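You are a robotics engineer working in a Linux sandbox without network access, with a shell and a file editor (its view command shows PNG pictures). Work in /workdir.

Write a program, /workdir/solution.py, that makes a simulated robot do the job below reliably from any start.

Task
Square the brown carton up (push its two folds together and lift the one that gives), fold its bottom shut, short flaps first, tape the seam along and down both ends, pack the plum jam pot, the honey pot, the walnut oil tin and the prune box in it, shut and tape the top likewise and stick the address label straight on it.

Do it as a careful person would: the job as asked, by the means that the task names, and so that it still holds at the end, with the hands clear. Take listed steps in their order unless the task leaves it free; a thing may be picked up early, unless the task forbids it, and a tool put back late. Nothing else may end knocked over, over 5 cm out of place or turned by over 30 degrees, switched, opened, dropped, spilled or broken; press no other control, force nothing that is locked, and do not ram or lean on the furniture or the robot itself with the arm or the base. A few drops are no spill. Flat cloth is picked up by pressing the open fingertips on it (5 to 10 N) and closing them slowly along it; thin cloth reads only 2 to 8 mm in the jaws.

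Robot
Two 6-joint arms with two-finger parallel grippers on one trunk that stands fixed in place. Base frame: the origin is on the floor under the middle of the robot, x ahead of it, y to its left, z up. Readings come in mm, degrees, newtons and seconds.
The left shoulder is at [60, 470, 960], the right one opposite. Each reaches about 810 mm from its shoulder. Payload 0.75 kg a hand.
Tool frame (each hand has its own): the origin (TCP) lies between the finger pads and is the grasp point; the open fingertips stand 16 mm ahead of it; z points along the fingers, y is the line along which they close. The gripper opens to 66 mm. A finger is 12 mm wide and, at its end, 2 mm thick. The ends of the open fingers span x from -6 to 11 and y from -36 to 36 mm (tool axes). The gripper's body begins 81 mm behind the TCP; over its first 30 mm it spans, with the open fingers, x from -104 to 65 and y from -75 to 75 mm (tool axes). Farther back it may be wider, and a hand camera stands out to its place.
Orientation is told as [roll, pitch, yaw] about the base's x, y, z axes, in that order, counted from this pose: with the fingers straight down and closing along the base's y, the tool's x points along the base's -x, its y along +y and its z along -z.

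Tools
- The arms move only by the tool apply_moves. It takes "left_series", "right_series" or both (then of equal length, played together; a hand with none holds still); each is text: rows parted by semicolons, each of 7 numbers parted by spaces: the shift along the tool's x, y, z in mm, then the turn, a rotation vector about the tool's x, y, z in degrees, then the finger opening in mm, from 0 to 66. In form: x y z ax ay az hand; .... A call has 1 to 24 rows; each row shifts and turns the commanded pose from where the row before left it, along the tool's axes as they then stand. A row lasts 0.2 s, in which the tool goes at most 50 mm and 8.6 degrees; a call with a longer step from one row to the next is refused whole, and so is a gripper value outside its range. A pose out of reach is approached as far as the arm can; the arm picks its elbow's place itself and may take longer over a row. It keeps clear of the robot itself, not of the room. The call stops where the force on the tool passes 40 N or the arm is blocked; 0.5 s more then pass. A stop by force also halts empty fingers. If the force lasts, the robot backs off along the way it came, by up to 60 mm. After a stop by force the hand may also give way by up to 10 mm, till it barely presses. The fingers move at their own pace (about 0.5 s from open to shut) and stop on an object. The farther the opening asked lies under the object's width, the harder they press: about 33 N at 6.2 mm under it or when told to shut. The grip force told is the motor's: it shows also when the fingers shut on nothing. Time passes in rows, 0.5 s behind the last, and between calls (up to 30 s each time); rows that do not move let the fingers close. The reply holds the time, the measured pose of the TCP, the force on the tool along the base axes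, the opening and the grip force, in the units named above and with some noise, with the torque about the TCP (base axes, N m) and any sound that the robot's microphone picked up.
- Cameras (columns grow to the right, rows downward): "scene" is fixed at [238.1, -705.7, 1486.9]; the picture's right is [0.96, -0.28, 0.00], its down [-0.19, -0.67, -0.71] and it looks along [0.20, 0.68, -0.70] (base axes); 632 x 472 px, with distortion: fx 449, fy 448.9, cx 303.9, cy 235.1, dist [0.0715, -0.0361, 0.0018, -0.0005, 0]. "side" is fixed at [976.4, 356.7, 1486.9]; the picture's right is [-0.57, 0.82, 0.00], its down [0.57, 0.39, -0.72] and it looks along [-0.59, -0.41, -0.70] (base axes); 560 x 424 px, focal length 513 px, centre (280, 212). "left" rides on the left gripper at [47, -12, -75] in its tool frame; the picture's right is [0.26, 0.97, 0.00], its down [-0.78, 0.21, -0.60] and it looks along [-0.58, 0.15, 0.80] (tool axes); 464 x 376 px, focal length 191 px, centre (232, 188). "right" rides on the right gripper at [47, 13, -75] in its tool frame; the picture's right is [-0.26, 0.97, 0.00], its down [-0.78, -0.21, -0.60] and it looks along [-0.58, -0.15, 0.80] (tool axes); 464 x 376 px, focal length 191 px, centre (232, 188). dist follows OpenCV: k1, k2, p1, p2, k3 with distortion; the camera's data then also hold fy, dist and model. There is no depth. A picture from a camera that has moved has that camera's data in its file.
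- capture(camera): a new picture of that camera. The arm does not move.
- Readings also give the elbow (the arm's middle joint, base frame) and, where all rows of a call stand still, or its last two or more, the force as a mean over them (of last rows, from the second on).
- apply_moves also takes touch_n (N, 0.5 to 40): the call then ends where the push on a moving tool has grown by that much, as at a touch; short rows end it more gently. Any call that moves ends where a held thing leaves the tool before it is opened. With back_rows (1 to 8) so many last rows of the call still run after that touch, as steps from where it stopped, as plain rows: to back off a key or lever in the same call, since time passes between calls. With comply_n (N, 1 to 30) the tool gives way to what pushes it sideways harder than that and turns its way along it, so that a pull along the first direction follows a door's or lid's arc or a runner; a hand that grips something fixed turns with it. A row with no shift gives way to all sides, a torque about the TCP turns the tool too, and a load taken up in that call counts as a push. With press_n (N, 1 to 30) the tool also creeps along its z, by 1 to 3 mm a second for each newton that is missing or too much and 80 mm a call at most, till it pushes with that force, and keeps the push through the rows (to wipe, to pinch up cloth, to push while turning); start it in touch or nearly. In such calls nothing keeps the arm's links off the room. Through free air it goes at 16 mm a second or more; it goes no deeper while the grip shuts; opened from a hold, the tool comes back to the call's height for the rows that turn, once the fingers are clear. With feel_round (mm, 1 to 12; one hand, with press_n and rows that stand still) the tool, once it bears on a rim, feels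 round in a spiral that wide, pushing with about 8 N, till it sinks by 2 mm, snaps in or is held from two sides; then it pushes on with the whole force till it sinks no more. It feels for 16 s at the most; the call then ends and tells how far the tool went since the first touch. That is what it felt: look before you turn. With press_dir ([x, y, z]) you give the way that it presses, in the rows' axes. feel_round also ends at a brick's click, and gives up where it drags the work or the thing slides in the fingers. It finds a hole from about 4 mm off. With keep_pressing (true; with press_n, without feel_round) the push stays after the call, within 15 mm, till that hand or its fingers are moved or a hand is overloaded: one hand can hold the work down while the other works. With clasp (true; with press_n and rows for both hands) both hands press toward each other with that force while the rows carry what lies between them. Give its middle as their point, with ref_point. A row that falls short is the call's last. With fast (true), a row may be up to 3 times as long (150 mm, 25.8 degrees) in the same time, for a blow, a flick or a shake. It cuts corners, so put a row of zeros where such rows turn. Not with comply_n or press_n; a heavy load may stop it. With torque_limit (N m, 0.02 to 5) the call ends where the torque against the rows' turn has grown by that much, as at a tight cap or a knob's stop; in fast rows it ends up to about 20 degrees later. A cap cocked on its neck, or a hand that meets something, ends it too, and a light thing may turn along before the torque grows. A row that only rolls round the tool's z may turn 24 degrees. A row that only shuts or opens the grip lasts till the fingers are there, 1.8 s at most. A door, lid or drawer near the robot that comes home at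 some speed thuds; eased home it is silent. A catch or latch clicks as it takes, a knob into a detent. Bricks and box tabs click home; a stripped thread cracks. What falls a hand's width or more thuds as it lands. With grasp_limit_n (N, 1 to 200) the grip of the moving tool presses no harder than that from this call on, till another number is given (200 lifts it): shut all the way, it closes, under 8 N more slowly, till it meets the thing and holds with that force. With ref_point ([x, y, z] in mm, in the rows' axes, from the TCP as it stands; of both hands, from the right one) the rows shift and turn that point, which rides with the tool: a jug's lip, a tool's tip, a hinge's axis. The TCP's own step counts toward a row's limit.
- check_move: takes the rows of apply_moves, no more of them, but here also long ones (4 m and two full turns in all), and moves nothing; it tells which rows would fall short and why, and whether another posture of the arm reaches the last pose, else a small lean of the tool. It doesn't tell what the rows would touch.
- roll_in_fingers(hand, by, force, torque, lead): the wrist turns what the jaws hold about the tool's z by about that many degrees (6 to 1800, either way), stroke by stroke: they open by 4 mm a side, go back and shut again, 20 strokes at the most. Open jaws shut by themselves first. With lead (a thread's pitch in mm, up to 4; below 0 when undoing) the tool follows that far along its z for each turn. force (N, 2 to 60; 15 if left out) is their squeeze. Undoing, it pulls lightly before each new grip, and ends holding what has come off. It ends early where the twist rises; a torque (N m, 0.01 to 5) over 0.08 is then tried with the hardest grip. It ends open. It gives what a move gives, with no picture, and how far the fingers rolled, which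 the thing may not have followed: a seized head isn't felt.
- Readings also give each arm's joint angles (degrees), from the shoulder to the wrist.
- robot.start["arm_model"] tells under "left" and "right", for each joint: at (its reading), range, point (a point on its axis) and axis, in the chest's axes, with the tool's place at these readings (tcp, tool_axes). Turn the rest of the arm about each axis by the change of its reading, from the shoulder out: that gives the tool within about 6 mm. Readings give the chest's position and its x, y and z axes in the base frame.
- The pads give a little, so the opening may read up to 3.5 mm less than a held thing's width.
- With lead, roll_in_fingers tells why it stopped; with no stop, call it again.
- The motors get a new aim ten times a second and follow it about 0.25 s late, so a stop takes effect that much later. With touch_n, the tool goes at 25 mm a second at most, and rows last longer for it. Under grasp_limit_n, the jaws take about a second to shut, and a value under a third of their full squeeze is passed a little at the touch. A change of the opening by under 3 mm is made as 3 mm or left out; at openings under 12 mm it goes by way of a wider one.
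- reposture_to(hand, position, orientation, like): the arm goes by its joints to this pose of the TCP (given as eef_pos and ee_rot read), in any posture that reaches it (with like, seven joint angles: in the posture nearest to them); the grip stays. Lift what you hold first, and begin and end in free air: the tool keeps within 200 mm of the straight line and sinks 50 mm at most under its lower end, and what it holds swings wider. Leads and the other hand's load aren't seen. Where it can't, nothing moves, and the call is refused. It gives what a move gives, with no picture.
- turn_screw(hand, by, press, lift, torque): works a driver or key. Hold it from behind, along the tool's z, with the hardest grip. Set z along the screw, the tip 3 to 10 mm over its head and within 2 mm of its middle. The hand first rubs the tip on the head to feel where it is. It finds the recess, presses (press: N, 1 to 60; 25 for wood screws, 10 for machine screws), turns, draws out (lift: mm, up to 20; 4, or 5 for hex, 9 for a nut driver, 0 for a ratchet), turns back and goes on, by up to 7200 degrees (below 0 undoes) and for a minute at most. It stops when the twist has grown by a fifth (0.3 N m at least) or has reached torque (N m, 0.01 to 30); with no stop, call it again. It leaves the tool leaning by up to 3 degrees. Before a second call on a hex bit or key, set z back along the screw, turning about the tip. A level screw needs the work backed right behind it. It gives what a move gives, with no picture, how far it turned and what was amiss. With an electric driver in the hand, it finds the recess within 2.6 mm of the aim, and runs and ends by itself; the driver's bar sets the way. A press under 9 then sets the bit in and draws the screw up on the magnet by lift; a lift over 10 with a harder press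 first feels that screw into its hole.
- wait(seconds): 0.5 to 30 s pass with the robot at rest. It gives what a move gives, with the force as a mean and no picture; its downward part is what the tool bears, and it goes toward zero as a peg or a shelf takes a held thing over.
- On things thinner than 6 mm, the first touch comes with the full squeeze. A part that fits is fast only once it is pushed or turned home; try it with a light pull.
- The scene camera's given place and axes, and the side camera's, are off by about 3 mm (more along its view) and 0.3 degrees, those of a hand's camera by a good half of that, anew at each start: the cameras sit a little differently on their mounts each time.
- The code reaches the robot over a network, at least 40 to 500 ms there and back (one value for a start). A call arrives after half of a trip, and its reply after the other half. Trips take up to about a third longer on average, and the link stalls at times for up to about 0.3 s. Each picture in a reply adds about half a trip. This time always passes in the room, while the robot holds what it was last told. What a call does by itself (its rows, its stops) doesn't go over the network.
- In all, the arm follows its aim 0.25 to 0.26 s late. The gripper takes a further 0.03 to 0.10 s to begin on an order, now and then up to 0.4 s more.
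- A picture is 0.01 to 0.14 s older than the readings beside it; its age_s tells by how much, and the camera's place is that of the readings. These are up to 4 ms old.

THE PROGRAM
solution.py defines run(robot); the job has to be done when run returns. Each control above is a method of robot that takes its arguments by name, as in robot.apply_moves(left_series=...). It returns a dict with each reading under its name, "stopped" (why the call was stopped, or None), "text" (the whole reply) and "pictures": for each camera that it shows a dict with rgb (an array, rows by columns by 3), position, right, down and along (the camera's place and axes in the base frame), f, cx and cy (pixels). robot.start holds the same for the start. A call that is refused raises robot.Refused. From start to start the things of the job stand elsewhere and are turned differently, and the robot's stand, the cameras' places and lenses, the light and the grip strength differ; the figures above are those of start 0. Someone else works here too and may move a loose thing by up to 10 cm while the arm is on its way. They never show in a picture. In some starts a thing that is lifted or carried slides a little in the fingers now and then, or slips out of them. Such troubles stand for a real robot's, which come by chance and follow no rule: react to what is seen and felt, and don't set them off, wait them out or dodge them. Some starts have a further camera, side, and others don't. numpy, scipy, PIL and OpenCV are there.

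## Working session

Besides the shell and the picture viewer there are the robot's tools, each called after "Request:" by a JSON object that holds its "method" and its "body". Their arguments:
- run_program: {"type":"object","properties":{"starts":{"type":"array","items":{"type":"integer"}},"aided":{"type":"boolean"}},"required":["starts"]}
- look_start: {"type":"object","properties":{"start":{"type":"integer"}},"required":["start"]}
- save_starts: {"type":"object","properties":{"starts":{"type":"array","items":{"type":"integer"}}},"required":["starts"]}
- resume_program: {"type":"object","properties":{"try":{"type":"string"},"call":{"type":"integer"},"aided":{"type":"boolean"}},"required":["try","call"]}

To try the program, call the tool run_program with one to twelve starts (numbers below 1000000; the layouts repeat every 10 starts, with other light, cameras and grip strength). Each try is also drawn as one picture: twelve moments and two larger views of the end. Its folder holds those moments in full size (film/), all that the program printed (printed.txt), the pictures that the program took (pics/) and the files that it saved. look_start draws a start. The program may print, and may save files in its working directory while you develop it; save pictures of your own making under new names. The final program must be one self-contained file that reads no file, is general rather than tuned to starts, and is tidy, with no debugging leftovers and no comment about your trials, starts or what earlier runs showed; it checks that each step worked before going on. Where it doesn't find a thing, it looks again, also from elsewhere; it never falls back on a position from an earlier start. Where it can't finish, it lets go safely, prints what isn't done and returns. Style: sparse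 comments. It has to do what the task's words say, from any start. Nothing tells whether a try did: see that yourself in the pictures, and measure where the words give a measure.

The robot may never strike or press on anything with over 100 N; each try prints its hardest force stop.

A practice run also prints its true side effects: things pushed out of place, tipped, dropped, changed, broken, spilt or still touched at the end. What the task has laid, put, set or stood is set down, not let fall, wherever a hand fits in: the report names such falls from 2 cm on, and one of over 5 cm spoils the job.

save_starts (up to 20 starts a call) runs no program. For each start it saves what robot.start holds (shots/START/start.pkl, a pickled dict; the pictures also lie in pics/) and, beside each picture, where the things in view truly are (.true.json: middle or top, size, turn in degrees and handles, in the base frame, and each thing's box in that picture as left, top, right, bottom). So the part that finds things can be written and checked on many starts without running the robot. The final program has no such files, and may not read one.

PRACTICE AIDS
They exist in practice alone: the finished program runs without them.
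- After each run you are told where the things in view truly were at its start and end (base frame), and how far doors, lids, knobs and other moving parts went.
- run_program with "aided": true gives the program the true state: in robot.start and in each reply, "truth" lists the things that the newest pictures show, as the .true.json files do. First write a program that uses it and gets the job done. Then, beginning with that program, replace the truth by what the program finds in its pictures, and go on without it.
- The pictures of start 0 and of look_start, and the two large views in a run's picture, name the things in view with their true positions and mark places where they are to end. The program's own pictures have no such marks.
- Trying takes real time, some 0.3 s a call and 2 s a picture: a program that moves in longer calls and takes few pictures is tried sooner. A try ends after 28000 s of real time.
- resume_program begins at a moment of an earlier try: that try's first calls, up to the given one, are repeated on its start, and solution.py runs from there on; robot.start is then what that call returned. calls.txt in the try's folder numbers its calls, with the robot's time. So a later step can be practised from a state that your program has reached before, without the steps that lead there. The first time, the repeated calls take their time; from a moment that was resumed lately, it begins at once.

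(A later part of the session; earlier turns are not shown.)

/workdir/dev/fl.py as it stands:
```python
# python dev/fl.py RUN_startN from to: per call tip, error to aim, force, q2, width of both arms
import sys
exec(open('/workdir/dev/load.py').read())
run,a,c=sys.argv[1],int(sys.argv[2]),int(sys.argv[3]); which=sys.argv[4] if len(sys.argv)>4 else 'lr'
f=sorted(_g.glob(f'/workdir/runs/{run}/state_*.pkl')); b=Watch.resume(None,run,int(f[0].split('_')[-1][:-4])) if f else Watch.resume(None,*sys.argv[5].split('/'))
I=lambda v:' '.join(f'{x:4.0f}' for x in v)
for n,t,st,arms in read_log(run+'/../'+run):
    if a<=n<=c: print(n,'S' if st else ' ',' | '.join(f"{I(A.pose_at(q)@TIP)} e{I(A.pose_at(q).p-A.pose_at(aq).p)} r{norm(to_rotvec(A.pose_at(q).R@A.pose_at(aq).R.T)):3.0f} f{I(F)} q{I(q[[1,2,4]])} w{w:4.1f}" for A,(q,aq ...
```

```bash
cd /workdir && grep -n "TAPED" -B3 -A12 dev/job.py | head -60; cat tmp/walls.py; cat dev/vs.py; cat src/f_sight.py
```

```text
92-        return r
93-    def is_taped(s):
94-        r=super().is_taped(); faces=[Pose((a,0,2)) for a in (-80,0,80)]+[Pose((113.5*g,0,-18),rot_y(90*g)) for g in (1,-1)]
95:        print(f'TAPED{s.n}',r,[[round(float(x),2) for x in tape_shown(s.pictures,s.top@f)] for f in faces]); return r
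96-    def bear(s,*a,**k):
97-        r=super().bear(*a,**k); print(f'   bear{s.n} {where()} {norm(s.left.pose@TIP-s.right.pose@TIP):.0f}' + ('' if r else ' LOST')); return r
98-    def bring_label(s):
99-        r=super().bring_label(); print(f'LABEL{s.n}',r and (r.p,round(r.yaw,1))); return r
100-def _logged(name,sub=False):
101-    def f(s,*a,**k):
102-        if sub: s.mark('- '+name)
103-        r=getattr(Job,name)(s,*a,**k)
104-        if r is not None and not r: print(f'FALSE{s.n} {name} {[x for x in a if isinstance(x,(str,int))]}')
105-        return r
106-    setattr(Watch,name,f)
107-for _n in 'catch_flap raise_flap spread fold_short_flaps fold_first_flap fold_second_flap hold_seam lower_in'.split(): _logged(_n)
# rectified pictures of the end walls and the top at each TAPED check
exec(open('/workdir/dev/load.py').read())
import re
rows=[]
for a in sys.argv[1:]:
    run,k=a.split('/'); txt=open(f'runs/{run}/dev.txt').read()
    n=[int(x) for x in re.findall(r'TAPED(\d+)',txt)][int(k)]
    f=[f for f in sorted(_g.glob(f'runs/{run}/look*.pkl')) if int(f[-8:-4])<=n][-1]; d=pickle.load(open(f,'rb')); c=uc(d['true'] or d['fit'])
    top=Pose(c.pose.p+HEIGHT/2*Z,rot_z(c.pose.yaw)); vs=[load_view(f'runs/{run}/v{k:04d}.pkl') for k in d['views']]
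    s=1.4; g=lambda a,b:np.arange(a,b,1/s)
    def best(P,nrm):
        sc=[(v.sample(v.image,P)[...,3]>250).mean()*max(0,unit(v.pose.p-P.mean((0,1)))@nrm)**.5*(v.lens[0,0]/norm(v.pose.p-P.mean((0,1))))**.5 for v in vs]
        v=vs[int(np.argmax(sc))]; return v.sample(v.rgb,P)[...,::-1]
    V,U=np.meshgrid(g(-80,80),g(-113,113),indexing='ij'); T=best(top@np.stack([U,-V,0*U+2],-1),Z)
    V,H=np.meshgrid(g(-80,80),g(-105,0),indexing='ij'); N=best(top@np.stack([0*H-113.5,-V,H],-1),-top.R[:,0]); F=best(top@np.stack([0*H+113.5,-V,H[:,::-1]],-1),top.R[:,0])
    im=np.ascontiguousarray(np.hstack([N,T,F])); im=np.clip(im*(150/np.median(im[...,2])),0,255).astype(np.uint8); cv2.putText(im,a.replace('_start','/'),(3,14),0,0.5,(255,255,0)); im[int(80*s),::6]=(255,255,0); rows.append(im)
tile(rows,2)
# python dev/vs.py scale cols RUN_startN/n[,n..][:cams] ... -> tmp/a.png ; shows the views of the look that ends at call n (or view n itself), o suffix = overlay fit
import sys
exec(open('/workdir/dev/load.py').read())
sc,cols=float(sys.argv[1]),int(sys.argv[2]); ims=[]
for a in sys.argv[3:]:
    a,_,cams=a.partition(':'); run,ns=a.split('/')
    for n in ns.split(','):
        ov=n.endswith('o'); n=int(n.rstrip('o')); f=f'/workdir/runs/{run}/look{n:04d}.pkl'; d=pickle.load(open(f,'rb')) if os.path.exists(f) else dict(views=[n])
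        for k in d['views']:
            v=load_view(f'/workdir/runs/{run}/v{k:04d}.pkl')
            if cams and v.name not in cams: continue
            im=overlay(v,uc(d['fit']).edges(uc(d['guess'])),uc(d['fit']).boxes()) if ov else v.rgb[:,:,::-1].copy()
            if not v.arm:
                c=np.clip(v.project(vec(420,20,830)).astype(int),(170,138),np.array(im.shape[1::-1])-(170,138)); im=cv2.resize(im[c[1]-138:c[1]+138,c[0]-170:c[0]+170],(464,376),interpolation=cv2.INTER_CUBIC)
            cv2.putText(im,f"{run.replace('_start','/')} {k} {v.name}",(3,14),0,0.5,(255,255,0)); ims.append(im)
tile(ims,cols,scale=sc)
SURVEY = vec((-5, 1, 118, 41, 67, -44), (21, 16, 85, 27, 51, -130), (53, -12, 132, -68, 45, -104), (61, 18, 88, -47, 52, -53),
             (64, 36, 69, -53, 76, -74), (68, 9, 95, -41, 70, -13), (49, 37, 63, 6, 95, -2), (35, 31, 63, 11, 50, 81),
             (44, 36, 69, 35, 32, 118), (30, 35, 63, -9, 85, 78))


class Sight(Traveller):
    """Keeps track of where things are."""
    outlooks = []

    def view(self, camera, whole=False):
        arm = {each.name: each for each in self.arms}.get(camera)
        view = View(self.call('capture', camera=camera)['pictures'][camera], arm)
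        if not arm:
            view.pose = self.fixed[camera] @ view.told
        loads = [each.pose @ each.load for each in self.arms if len(each.load)]
        view.blot_out([] if whole else [part for each in self.arms for part in each.bodies(each is arm)] + loads)
        return view

    def views(self, *arms):
        return [self.view(camera) for camera in [*self.fixed, *(arm.name for arm in arms)]]

    def peer(self, arm, target, distance=250, attempt=0):
        """A picture of the target from above, with the target clear of the fingers. Later attempts take other sides."""
        toward = atand(*(target - arm.shoulder)[1::-1])
        poses, self.outlooks = [], self.outlooks if attempt else []
        for side, slope in itertools.product(np.roll((0, 50, -50), -attempt)[:2 + bool(attempt)], (72, 58)):
            sight = heading(toward + side, -slope)
            for roll in range(0, 360, 45):
                camera = Pose(target - distance * sight, axes(sight, x=heading(roll)) @ rot_x(-24))
                if all(norm(camera.p - used) > 60 for used in self.outlooks[-2:]):
                    poses.append(camera @ arm.camera.inv)
        near = lambda pose: min((norm(q - arm.aim_q) for q in arm.solutions(pose) if q[2] > 55 and q[4] * arm.aim_q[4] > 0), default=999)
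        self.travel(arm, *sorted(self.roomy(arm, poses, 50), key=near)[:4])
        self.outlooks.append(arm.pose @ arm.camera.p)
        self.call('wait', seconds=0.5)
        return self.view(arm.name)

    def calibrate(self):
        """Shows the bench to both hands' cameras from many sides and corrects the arms' readings by what they see."""
        views = []
        require(self.swing(self.right, SURVEY[0]), 'the right arm is blocked')
        for arm in self.arms:
            for q in SURVEY:
                require(self.swing(arm, q), f'the {arm.name} arm is blocked')
                self.call('wait', seconds=0.5)
                views.append(self.view(arm.name))
            arm.camera = views[-1].on_tool
            self.swing(arm, SURVEY[0] if arm is self.left else SURVEY[2])
        require(Calibration(self.arms, views).solve() > 0.25, 'the arms cannot be calibrated')
        return views

    def level(self, views, places, rises):
        """Shifts the arms so that things which stand on the table lie at its height."""
        terms = np.c_[np.ones(len(places)), (np.array(places)[:, :2] - (470, 0)) * np.radians(1)]
        rise, along_x, along_y = np.linalg.solve(terms.T @ terms + np.diag([0.05, 50, 50]), terms.T @ rises)
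        shift = Pose(-rise * Z).turned(vec(-along_y, along_x, 0), vec(470, 0, TABLE))
        for arm in self.arms:
            arm.base = shift @ arm.base
            arm.pose = arm.pose_at(arm.q)
        for view in views:
            view.locate()

    def align(self, camera):
        """Corrects the aim of a fixed camera by the things that the hands have found."""
        view = self.view(camera)
        parts = [self.kinds[name].at(pose) for name, pose in self.places.items()] + [(self.carton.edges(self.carton), self.carton.boxes())]
        edges, boxes = np.vstack([part[0] for part in parts]), sum((part[1] for part in parts), [])
        middle = vec(470, 0, TABLE)
        frame = Pose(middle, axes(middle - view.pose.p, x=X))
        swivel = lambda values: Pose().turned(frame.R @ vec(-values[1], values[0], 0) * 57.3 / norm(middle - view.pose.p), view.pose.p)
        moved = lambda values: swivel(values) @ frame @ Pose(values[3] * Z, rot_z(values[2])) @ frame.inv
        shape = lambda values: (placed(moved(values), edges), [(moved(values) @ pose, half) for pose, half in boxes])
        match = Match([view], shape, (7, 7, 0.3, 5)).fit()
        if match.quality > 0.4 and match.support > 20:
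            self.fixed[camera] = moved(match.values).inv
        else:
            del self.fixed[camera]
        return match

    def survey(self):
        self.fixed = {camera: Pose() for camera in self.robot.start['pictures'] if camera not in ('left', 'right')}
        self.places, self.kinds, self.contents, self.carton = {}, dict(THINGS), [], flat_carton(450, 20)
        views = self.calibrate()
        found = {name: thing.find(views, rise=3) for name, thing in THINGS.items()}
        found = {name: match.pose for name, match in found.items() if match}
        require(found, 'nothing of the job is to be seen')
        self.level(views, [pose.p for pose in found.values()], [pose.p[2] - THINGS[name].rest.p[2] for name, pose in found.items()])
        for name, pose in found.items():
            self.note(name, THINGS[name].refine(views, self.note(name, pose)).pose)
        if not self.accept(self.search_carton(views[::2], self.carton)):
            self.look_again(self.carton)
        for name in THINGS:
            if name not in found:
                self.find(name)
        for camera in list(self.fixed):
            self.align(camera)

    def note(self, name, pose):
        thing = self.kinds[name]
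        pose = self.places[name] = Pose((*pose.p[:2], thing.rest.p[2] + FLOOR * self.carton.contains(pose)), pose.R)
        self.things[name] = [(pose @ frame, half) for frame, half in thing.bulk]
        return pose

    def spot(self, name, views):
        """Finds a thing in these pictures: where it was last seen, or else anywhere on its part of the bench."""
        thing, cover = self.kinds[name], self.things['carton']
        match = name in self.places and thing.refine(views, self.places[name], cover=cover)
        if not (match and match.good):
            match = thing.find(views, cover=cover)
        return match and self.note(name, match.pose)

    def find_good(self, name):
        """It takes pictures from three sides to tell how one of the goods lies."""
        last = [self.places[name].p[:2]] if name in self.places else []
        for target in [*last, (430, 290), self.carton.pose.p[:2], (550, 130)]:
            views = [self.peer(self.left, vec(*target, TABLE + 40), 260, attempt) for attempt in range(3)]
            match = identify(GOODS[name], views, self.things['carton'])
            if match:
                self.kinds[name] = match.thing
                return self.note(name, match.pose)
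        raise Failure(f'the {name} is not to be found')

    def find(self, name):
        """Goes to look for a thing, from several sides if need be."""
        if name in GOODS:
            return self.find_good(name)
        thing = THINGS[name]
        arm = self.right if name == 'label' else self.left
        middle = vec(*np.mean(thing.region, 1), TABLE)
        for attempt in range(5):
            target = self.places[name] @ thing.patch if name in self.places and attempt < 3 else middle
            pose = self.spot(name, [self.peer(arm, target, 230 + 25 * attempt, attempt)])
            if pose:
                return pose
        raise Failure(f'the {name} is not to be found')

    def close_in(self, arm, name, routes, **options):
        """Goes to the start of one of routes(place) and looks whether the thing is still there. Returns that route."""
        place = self.places[name]
        for _ in range(4):
            self.things.pop(name, None)
            choices = routes(place)
            self.note(name, place)
            route = self.travel(arm, *choices, **options)
            self.call('wait', seconds=0.5)
            seen = self.spot(name, [self.view(arm.name)])
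            if seen and norm(seen.p - place.p) < 10 and place.gap(seen)[1] < 8:
                del self.things[name]
                return [seen @ place.inv @ pose for pose in route]
            place = seen or self.find(name)
        raise Failure(f'the {name} does not stay in sight')

    def leeway(self, guess):
        """How far place, turn, shear and folds may be from the guess."""
        folds = [0.05 if abs(wrap(fold, 90)) < 0.5 else 10 if fold != self.carton.folds[flap] else 3 for flap, fold in guess.folds.items()]
        return [9, 9, 5, 0.05 if guess.shear < 5 else 8 if guess.shear != self.carton.shear else 1.5] + folds

    def assume(self, carton):
        self.carton = carton
        self.things['carton'] = carton.boxes() + [(carton.pose @ frame, half) for frame, half in self.contents]

    def accept(self, match, enough=0.45):
        good = match.quality > enough and match.support > 15
        if good:
            self.assume(match.carton)
        return good

    def search_carton(self, views, guess):
        starts = itertools.product(range(-105, 106, 42), range(-105, 106, 42), (-12, 12))
        return carton_match(views, guess, self.leeway(guess), starts)

    def look(self, guess=None):
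        """Finds the carton, near where it is thought to be. If it is not seen, the guess stands."""
        guess, self.pictures = guess or self.carton, self.views(*self.arms)
        near = carton_match(self.pictures, guess, self.leeway(guess))
        if self.accept(near):
            return True
        wide = self.search_carton(self.pictures, guess)
        self.assume(guess)
        margin = 0.04 if norm(wide.carton.pose.p - near.carton.pose.p) < 12 else 0.12
        stayed = norm(near.carton.pose.p - guess.pose.p) < 12 and near.quality > wide.quality - margin
        return self.accept(near, 0.33) if stayed else self.accept(wide, 0.42)

    def review(self, *flaps):
        """Corrects the folds of these flaps where the last pictures clearly show other ones."""
        for flap in flaps:
            own, best = (flap_match(self.pictures, self.carton, flap, folds) for folds in ([self.carton.folds[flap]], range(-60, 91, 15)))
            if best.score > max(own.score, 0) + 3:
                self.assume(self.carton.but(folds={flap: best.values[0]}))

    def look_again(self, *guesses):
        """Looks for the carton, in any of these states, from other sides."""
        for attempt in range(3):
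            self.pictures = [self.peer(self.left, self.carton.pose.p + 40 * Z, 280, attempt), *self.views(self.right)]
            if self.accept(max((self.search_carton(self.pictures, guess) for guess in guesses), key=lambda match: match.quality)):
                return
        raise Failure('the carton is not to be seen')

    def come_to(self, plan):
        """Takes the hands to plan(), {arm: (grip, route)}, and does so anew if the carton turns out to be elsewhere."""
        for attempt in range(3):
            before = self.carton.pose
            for arm, (grip, route) in plan().items():
                self.approach(arm, grip, route)
            if not self.look() and not attempt:
                self.look_again(self.carton)
            elif before.gap(self.carton.pose)[0] < 15:
                return
```

```bash
cd /workdir && python tmp/walls.py 091_start103/0 091_start103/1 091_start103/2; grep -h TAPED runs/091_start*/dev.txt; sed -n 40,75p src/h_shut.py
```

```text
TAPED440 True [[0.8, 0.25], [0.76, -0.01], [0.8, -0.22], [0.66, 0.61], [0.74, 0.78]]
TAPED850 True [[0.79, 0.19, 0.76, 0.53], [0.79, -0.03, 0.75], [0.79, -0.25, 0.68], [0.56], [0.77, 0.77]]
TAPED408 True [[0.81], [0.79], [0.83], [0.67], [0.78, 0.81]]
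TAPED789 True [[0.79, 0.77, 0.6], [0.77, 0.72], [0.8, 0.64], [0.52], [0.76, 0.81]]
TAPED443 False [[0.7, 0.72, 0.34, 0.73], [-0.07, 0.11, 0.64], [], [0.63], [0.79]]
TAPED560 False [[0.72, 0.71, 0.36, 0.73], [-0.02, 0.05, 0.65], [], [0.62], [0.79]]
TAPED677 False [[0.71, 0.69, 0.73], [-0.0, -0.06, 0.65], [], [0.62], [0.78]]
TAPED411 True [[0.77], [0.79], [0.81], [0.63], [0.77, 0.77]]
TAPED791 True [[0.78, 0.78, 0.41], [0.76, 0.75], [0.79, 0.7], [0.59], [0.79, 0.76]]
TAPED412 True [[0.81], [0.8], [0.83], [0.65], [0.76, 0.81]]
TAPED796 True [[0.81, 0.77, 0.62], [0.81, 0.74], [0.82, 0.68], [0.53], [0.81, 0.77]]
TAPED443 True [[0.76, 0.32], [0.81, 0.15], [0.79, -0.08], [0.56, 0.54], [0.74, 0.79]]
TAPED849 True [[0.77, 0.34, 0.75, 0.5], [0.78, 0.09, 0.72], [0.76, -0.07, 0.64], [0.54], [0.8, 0.78]]
TAPED412 True [[0.54], [0.38], [0.52], [0.65], [0.8]]
TAPED805 True [[0.39, 0.78, 0.51], [0.45, 0.75], [0.72], [0.53], [0.76]]
TAPED439 True [[0.73, 0.48], [0.71, 0.55], [0.7, 0.61], [0.62], [0.8]]
TAPED845 True [[0.71, 0.47, 0.75, 0.46], [0.72, 0.56, 0.75], [0.67, 0.61, 0.69], [0.55], [0.78]]
TAPED409 True [[0.82], [0.78], [0.77], [0.55], [0.74, 0.79]]
TAPED784 True [[0.8, 0.77, 0.53], [0.81, 0.73], [0.77, 0.69], [0.53], [0.8, 0.75]]
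TAPED442 True [[0.58, 0.71], [0.82, 0.72], [0.85, 0.72], [0.57], [0.7, 0.78]]
TAPED872 True [[0.81, 0.72, 0.75, 0.48], [0.73, 0.73, 0.71], [0.61, 0.68], [0.55], [0.81, 0.79]]
TAPED443 True [[0.7, 0.68], [0.68, 0.7], [0.7, 0.76], [0.62], [0.8]]
TAPED854 True [[0.68, 0.65, 0.73, 0.33], [0.48, 0.7, 0.74], [0.77, 0.65], [0.63], [0.78]]
        push = self.carton.hinge(side, self.end).R @ normal * share * torque / radius
        return self.beside(side, R, inward, up, along, grip / 2), grip, push

    def over_flap(self, side, tilt, lean=0.0, roll=1):
        return self.carton.hinge(side, self.end).R @ rot_y(lean) @ rot_x(tilt) @ axes(-Z, x=roll * X)

    def over_short_flap(self, arm):
        return self.over_flap('left', 13, 16) if arm is self.left else self.over_flap('right', 14)

    def over_long_flap(self, arm):
        return self.over_flap(self.long_flaps[arm], *((18, 0) if arm is self.left else (8, -28)), roll=-1)

    def spread(self, sides, turn, angle=-75):
        """Bends two opposite flaps outward, both at once so that the carton stays where it is."""
        near = lambda arm, inward, up: self.beside(sides[arm], turn(arm), inward, up, finger=OPEN / 2)
        bent = lambda arm, k, share=1.0: self.folding(sides[arm], turn(arm), k, 55, sense=-1, share=share)
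        self.come_to(lambda: {arm: (OPEN, [near(arm, 33, 110), near(arm, 30, 55), bent(arm, angle)[0]]) for arm in self.arms})
        self.follow({arm: [near(arm, 33, 105), near(arm, 30, 62)] for arm in self.arms}, speed=15)
        self.lead({arm: [near(arm, 25, 55), near(arm, 12, 55)] for arm in self.arms})
        self.lead({arm: [bent(arm, k) for k in np.linspace(0, angle, 7)] for arm in self.arms}, limit=25)
        self.follow({arm: [bent(arm, angle + 25, 0), near(arm, -15, 110)] for arm in self.arms}, speed=12)
        return self.expect(angle / 2, *sides.values())

    def spread_flaps(self):
        """Makes room for the hand that packs."""
        self.centre()
        persist(lambda: self.spread(self.short_flaps, self.over_short_flap), 'the short flaps do not stay open')
        persist(lambda: self.spread(self.long_flaps, self.over_long_flap), 'the long flaps do not stay open')

    def fold_short_flaps(self, angle=113):
        sides, turn = self.short_flaps, self.over_short_flap
        near = lambda arm, inward, up: self.beside(sides[arm], turn(arm), inward, up, finger=OPEN / 2)
        bent = lambda arm, k, share=1.0: self.folding(sides[arm], turn(arm), k, 52, share=share)
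        out = FLAP * sind(min(0, *map(self.fold_of, SHORT))) - 26
        self.come_to(lambda: {arm: (OPEN, [near(arm, out, 95), near(arm, out, 50), bent(arm, angle)[0]]) for arm in self.arms})
        self.lead({arm: [near(arm, out, 85), near(arm, out, 58)] + [near(arm, k, 51) for k in np.arange(out + 8, -15, 19)]
```

View /workdir/tmp/a.png

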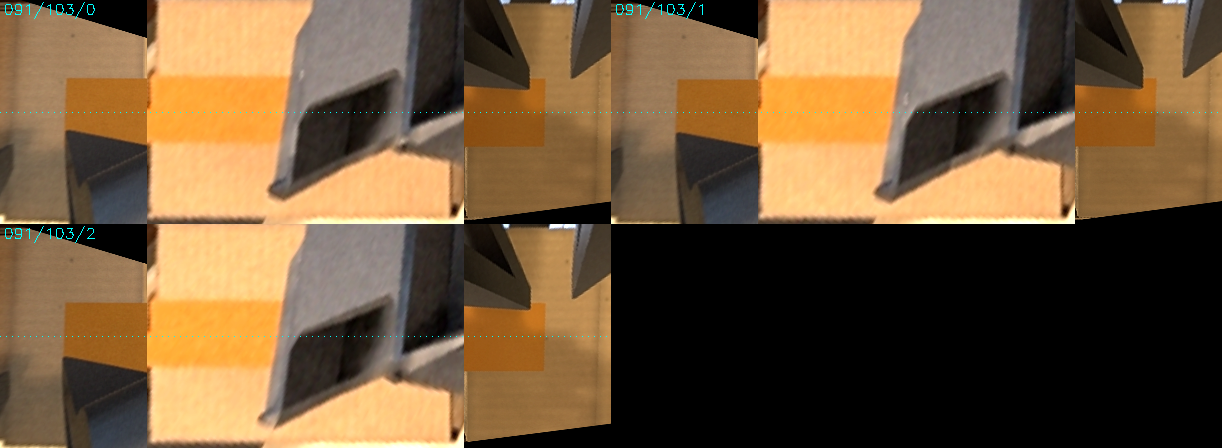

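```bash
cd /workdir && ls runs/091_start103/v04[34]*.pkl runs/091_start100/v03[2-7]*.pkl | tr '\n' ' '; python dev/vs.py 1 3 091_start103/439,443 091_start100/333,334,335,336 2>&1 | tail -3
```

```text
runs/091_start100/v0324.pkl runs/091_start100/v0334.pkl runs/091_start100/v0335.pkl runs/091_start100/v0347.pkl runs/091_start100/v0348.pkl runs/091_start100/v0354.pkl runs/091_start100/v0355.pkl runs/091_start100/v0365.pkl runs/091_start100/v0366.pkl runs/091_start100/v0367.pkl runs/091_start100/v0368.pkl runs/091_start100/v0369.pkl runs/091_start103/v0436.pkl runs/091_start103/v0437.pkl runs/091_start103/v0438.pkl runs/091_start103/v0439.pkl runs/091_start103/v0443.pkl runs/091_start103/v0446.pkl runs/091_start103/v0447.pkl runs/091_start103/v0448.pkl runs/091_start103/v0449.pkl     v=load_view(f'/workdir/runs/{run}/v{k:04d}.pkl')
  File "<string>", line 27, in load_view
FileNotFoundError: [Errno 2] No such file or directory: '/workdir/runs/091_start100/v0333.pkl'
```

```bash
cd /workdir && python dev/fl.py 091_start100 324 372 l | cut -c1-220; cat src/d_things.py | sed -n 1,125p
```

```text
325    682  252  766 e  -2    1   -4 r  0 f -17    3    4 q  62   52   50 w43.7
326    687  246  754 e  -2    3   -5 r  0 f -18    4    6 q  64   48   50 w43.7
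327    688  243  758 e  -1    2   -5 r  0 f -20    2    5 q  65   47   51 w43.7
328    690  242  761 e   0    1   -2 r  1 f  -6    2    5 q  65   46   51 w22.4
329    597  272  934 e   4   -4  -25 r  1 f  18   -3   -8 q  29   79   54 w21.7
330    590  274  951 e  -3   -1   -8 r  1 f  11   -2  -11 q  27   79   56 w21.7
331    530  154 1323 e   0   -0   -4 r  1 f   4   -2   -7 q   5   60   41 w21.7
332    216  -63 1289 e  -2   -3   -7 r  1 f   5  -16    6 q   3   66   43 w21.7
333    257 -108 1039 e   1    3   -5 r  1 f  -1   11   -6 q  26   67   55 w21.7
336    262 -102 1027 e  -1    1   -3 r  2 f  -3   17  -10 q  27   66   57 w21.7
337    262 -103 1030 e  -3    0   -3 r  2 f  -3   16   -9 q  27   65   58 w21.7
338    266  -96 1025 e  -8   -3   -7 r  2 f   3  -22   -2 q  26   68   56 w21.7
339    273  -90 1029 e  -8   -2   -7 r  1 f   0  -25   -2 q  24   69   56 w22.0
340    277  -90 1034 e   0    3   -3 r  2 f  -7   12   -8 q  25   67   57 w22.4
341    281  -89 1032 e   4    2   -4 r  3 f  -1  -21   -1 q  25   68   57 w22.8
342    281  -86 1045 e   5    3   -3 r  3 f  -3  -10  -11 q  24   67   58 w22.8
343    281  -84 1057 e   6    3   -3 r  2 f  -2  -11  -12 q  24   65   60 w22.8
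344    281  -82 1069 e   5    3   -3 r  2 f  -4  -12  -11 q  24   63   62 w22.8
345    281  -83 1079 e   4    3   -2 r  2 f  -6    6  -10 q  24   62   63 w22.8
346    277  -86 1092 e   1    1    4 r  2 f  -3   12  -10 q  24   59   64 w22.0
349    284  -87 1089 e  -2   -1   -3 r  2 f   4  -23    2 q  22   62   60 w22.0
350    290  -78 1095 e  -9   -5   -5 r  1 f   3  -24    0 q  20   64   58 w22.0
351    296  -67 1086 e -18   -9  -12 r  2 f   3  -23    1 q  17   70   54 w22.0
352    299  -62 1065 e -21   -8  -20 r  3 f   2  -24   -1 q  17   73   51 w22.4
353    304  -57 1057 e -29  -13  -18 r  3 f  -0  -23   -1 q  16   77   48 w22.8
356    338  -37 1056 e   5    6  -19 r  3 f   7  -14   -3 q  16   77   48 w21.7
357    361  -10 1061 e   7    7  -18 r  3 f  -8   12  -10 q  18   70   60 w21.7
358    366   -0 1058 e   7    6  -20 r  3 f   9  -16   -1 q  17   71   59 w21.7
359    379   19 1059 e   5    5  -20 r  3 f  10  -17    0 q  15   74   58 w21.7
360    410   53 1059 e   6    7  -20 r  3 f  12  -14    0 q  12   78   55 w21.7
361    443   91 1060 e   4    8  -19 r  4 f   4   -3   -1 q  12   80   56 w21.7
362    473  120 1059 e   4    8  -17 r  3 f -12    6   -8 q  14   78   59 w21.7
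363    473  120 1059 e   4    8  -16 r  4 f -12    5   -8 q  14   78   60 w21.7
364    474  120 1059 e   5    7  -17 r  4 f  -9    5   -7 q  14   78   60 w21.7
370    473  120 1060 e   5    7  -16 r  3 f  -7    3   -6 q  14   78   60 w21.7
371    473  120 1059 e   5    7  -17 r  3 f  -7    3   -6 q  14   78   60 w21.7
372    473  120 1059 e   5    7  -17 r  3 f  -7    2   -5 q  14   78   60 w21.7
class Thing:
    """A rigid thing: its edges, the boxes that hide them, its bulk, and the coloured patch on top by which it is found."""

    def __init__(self, edges, boxes, bulk, colour, patch, size, region, rest, turns, border='any'):
        self.edges, self.boxes, self.bulk, self.colour, self.patch, self.size = edges, boxes, bulk, colour, patch, size
        self.region, self.rest, self.turns, self.border = region, rest, turns, border

    def at(self, pose):
        return placed(pose, self.edges), [(pose @ frame, half) for frame, half in self.boxes]

    def tint(self, views, pose):
        """How well the patch has its colour, in the picture that shows that best."""
        points = pose @ (self.patch + block(*[(-0.3 * self.size, 0.3 * self.size)] * 2, (0, 0), step=3))[None]
        seen = [each[each[..., 3] > 250] for view in views for each in [view.sample(view.image, points)]]
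        return max(COLOURS[self.colour](*tones(each)).sum() / max(len(each), 0.15 * points.shape[1]) for each in seen)

    def refine(self, views, pose, turns=(0,), rise=0.3, cover=()):
        moved = lambda values: pose.turned(values[2] * Z, pose @ self.patch) + vec(*values[:2], values[3])

        def shape(values):
            edges, boxes = self.at(moved(values))
            return edges, [*boxes, *cover]

        spread = (6, 6, 8 if len(self.turns) > 1 else 0.1, rise)
        match = Match(views, shape, spread, self.border).fit([(0, 0, turn) for turn in turns])
        match.pose, match.thing = moved(match.values), self
        match.good = match.quality > 0.55 and match.doubt[:2].max() < 1.4 and self.tint(views, match.pose) > 0.3
        return match

    def find(self, views, rise=0.3, cover=()):
        """The match at the first patch of the right colour that has the thing's shape."""
        for spot in spots(views, self.colour, (self.rest @ self.patch)[2], self.region, self.size):
            match = self.refine(views, Pose.placing(self.patch, spot, self.rest.R), self.turns, rise, cover)
            if match.good:
                return match
        return None


class Block(Thing):
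    """A thing to be packed, in one of the ways in which it can lie. The fingers close along its y."""

    def __init__(self, colour, *extent):
        length, self.width, height = extent
        self.grip_height = height - 6
        edges, boxes = cuboid(vec(length - 1, self.width - 1, height), height / 2 * Z)
        super().__init__(edges, boxes, boxes, colour, height * Z, min(length, self.width), ((280, 680), (-120, 500)),
                         Pose(TABLE * Z), range(0, 180, 20))


class Pot(Block):
    def __init__(self, colour):
        super().__init__(colour, 52, 52, 62)
        self.edges, self.boxes = np.vstack([circle(25, self.patch - Z, 16), circle(18.7, self.patch, 12)]), []
        self.size, self.turns = 37, [0]


class LyingPot(Block):
    """Its lid points along x."""

    def __init__(self, colour):
        super().__init__(colour, 62, 52, 52)
        self.grip_height, self.patch, self.size, self.turns = 32, vec(8, 0, 50), 26, range(0, 360, 20)
        axis = Pose(26 * Z, rot_y(90))
        self.edges = placed(axis, np.vstack([circle(radius, along * Z, 16) for along, radius in ((31, 25), (21, 25), (31, 18.7))]))
        self.boxes = [(axis @ Pose(R=rot_z(turn)), vec(23, 10, 31)) for turn in range(0, 180, 45)]


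def tape_gun():
    """Its origin is the middle of the roller; x points to the handle, y to the roll, z down when it lies."""
    hub = vec(104.5, 58.7, -25.5)
    handle, boxes = cuboid(vec(131, 15.5, 28.5), vec(228, 32.6, 0))
    far_rim = circle(54, hub + 49.7 * Z, 36)
    edges = np.vstack([circle(37.5, hub, 36), circle(54, hub, 36), far_rim[far_rim[:, 0, 0] > 130], circle(12.3, hub * Z, 8), handle])
    roll = [(Pose(hub * (1, 1, 0), rot_z(turn)), vec(47, 25, 24)) for turn in (0, 60, 120)]
    return Thing(edges, boxes + roll, [(Pose((140, 50, 0)), vec(154, 63, 29))], 'red', hub, 70,
                 ((540, 840), (60, 320)), Pose((0, 0, TABLE + 29), axes(-Z, x=Y)), range(-45, 46, 15))


GOODS = {'plum jam pot': [Pot('plum'), LyingPot('plum')], 'honey pot': [Pot('honey'), LyingPot('honey')],
         'walnut oil tin': [Block('green', *extent) for extent in ((70, 40, 60), (70, 60, 40), (60, 40, 70))],
         'prune box': [Block('blue', *extent) for extent in ((85, 45, 40), (85, 40, 45), (45, 40, 85))]}
THINGS = {name: lies[0] for name, lies in GOODS.items()} | {
    'tape gun': tape_gun(),
    'label': Thing(rectangle(*LABEL, step=12), [], [(Pose((15, 0, -37)), vec(72, 60, 38))], 'white', 18 * X, 76,
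                   ((290, 640), (-500, -220)), Pose((TABLE + 75) * Z), range(-45, 46, 15), 'white')}


def identify(lies, views, cover):
    """The match of whichever way of lying fits these pictures best."""
    best = lambda matches: max((match for match in matches if match and match.good), key=lambda match: match.score, default=None)
    rough = best(lie.find(views, 4, cover) for lie in lies)
    return rough and best(lie.refine(views, rough.pose, lie.turns, 4, cover) for lie in lies)


def carton_match(views, guess, spread, starts=None):
    """Fits the carton's place, turn, shear and folds."""
    lowest = lambda carton: min(carton.wall(side).p[2] for side in LONG)

    def changed(values):
        x, y, yaw, shear = values[:4]
        folds = {flap: fold + change for (flap, fold), change in zip(guess.folds.items(), values[4:])}
        carton = guess.but(Pose(guess.pose.p, rot_z(yaw) @ guess.pose.R), guess.shear + shear, folds)
        return carton.but(carton.pose + vec(x, y, lowest(guess) - lowest(carton)))

    def shape(values):
        carton = changed(values)
        return carton.edges(guess), carton.boxes()

    match = Match(views, shape, spread, 'card').fit(starts)
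    match.carton = changed(match.values)
    return match


def flap_match(views, carton, flap, folds):
    """Fits the fold of one flap, starting from each of these angles."""
    def shape(values):
        folded = carton.but(folds={flap: values[0]})
        return placed(folded.flap(*flap), PANEL_EDGES[flap[0] in LONG][1]), folded.boxes()

    return Match(views, shape, [7], 'card').fit([[fold] for fold in folds])


def flat_carton(x, y):
    carton = Carton(Pose(R=axes(X, x=Y)), 2)
    return carton.but(carton.pose + vec(x, y, TABLE + 2) - carton.wall('front').p)
```

```bash
cd /workdir && python dev/vs.py 1 3 091_start103/439,443 091_start100/324,334,335,347,348,354,355 2>&1 | tail -3; cat tmp/holds.py; python tmp/holds.py 091
```

```text
import glob,re,sys,numpy as np
np.set_printoptions(precision=1,suppress=True,linewidth=200)
for f in sorted(sum((glob.glob(f'/workdir/runs/{r}_start*/dev.txt') for r in sys.argv[1:]),[]),key=lambda f:f.split('/')[-2][-1]):
    E=[]
    for l in open(f):
        m=re.match(r'H(\d+) (\S+) \[(.*?)\] g(\S+) w(\S+) roller\[(.*?)\](?: TRUE \[(.*?)\] \[(.*?)\] roller\[(.*?)\])?',l)
        if m and m[7] and float(m[5])<22.2 and m[2].endswith((':98',':105',':97',':104')):
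            v=lambda s:np.array([float(x) for x in s.split()])
            E.append(np.r_[v(m[3])-v(m[7]),float(m[4])-v(m[8])[1],v(m[6])-v(m[9]),v(m[7]),v(m[6])[1],v(m[9])[1]])
    if E: e=np.mean(E,0); print(f.split('/')[-2],'dp',e[:3],'dg',e[3].round(1),'droller',e[4:7],'truehold',e[7:10],'v believed/true',e[10:])
```

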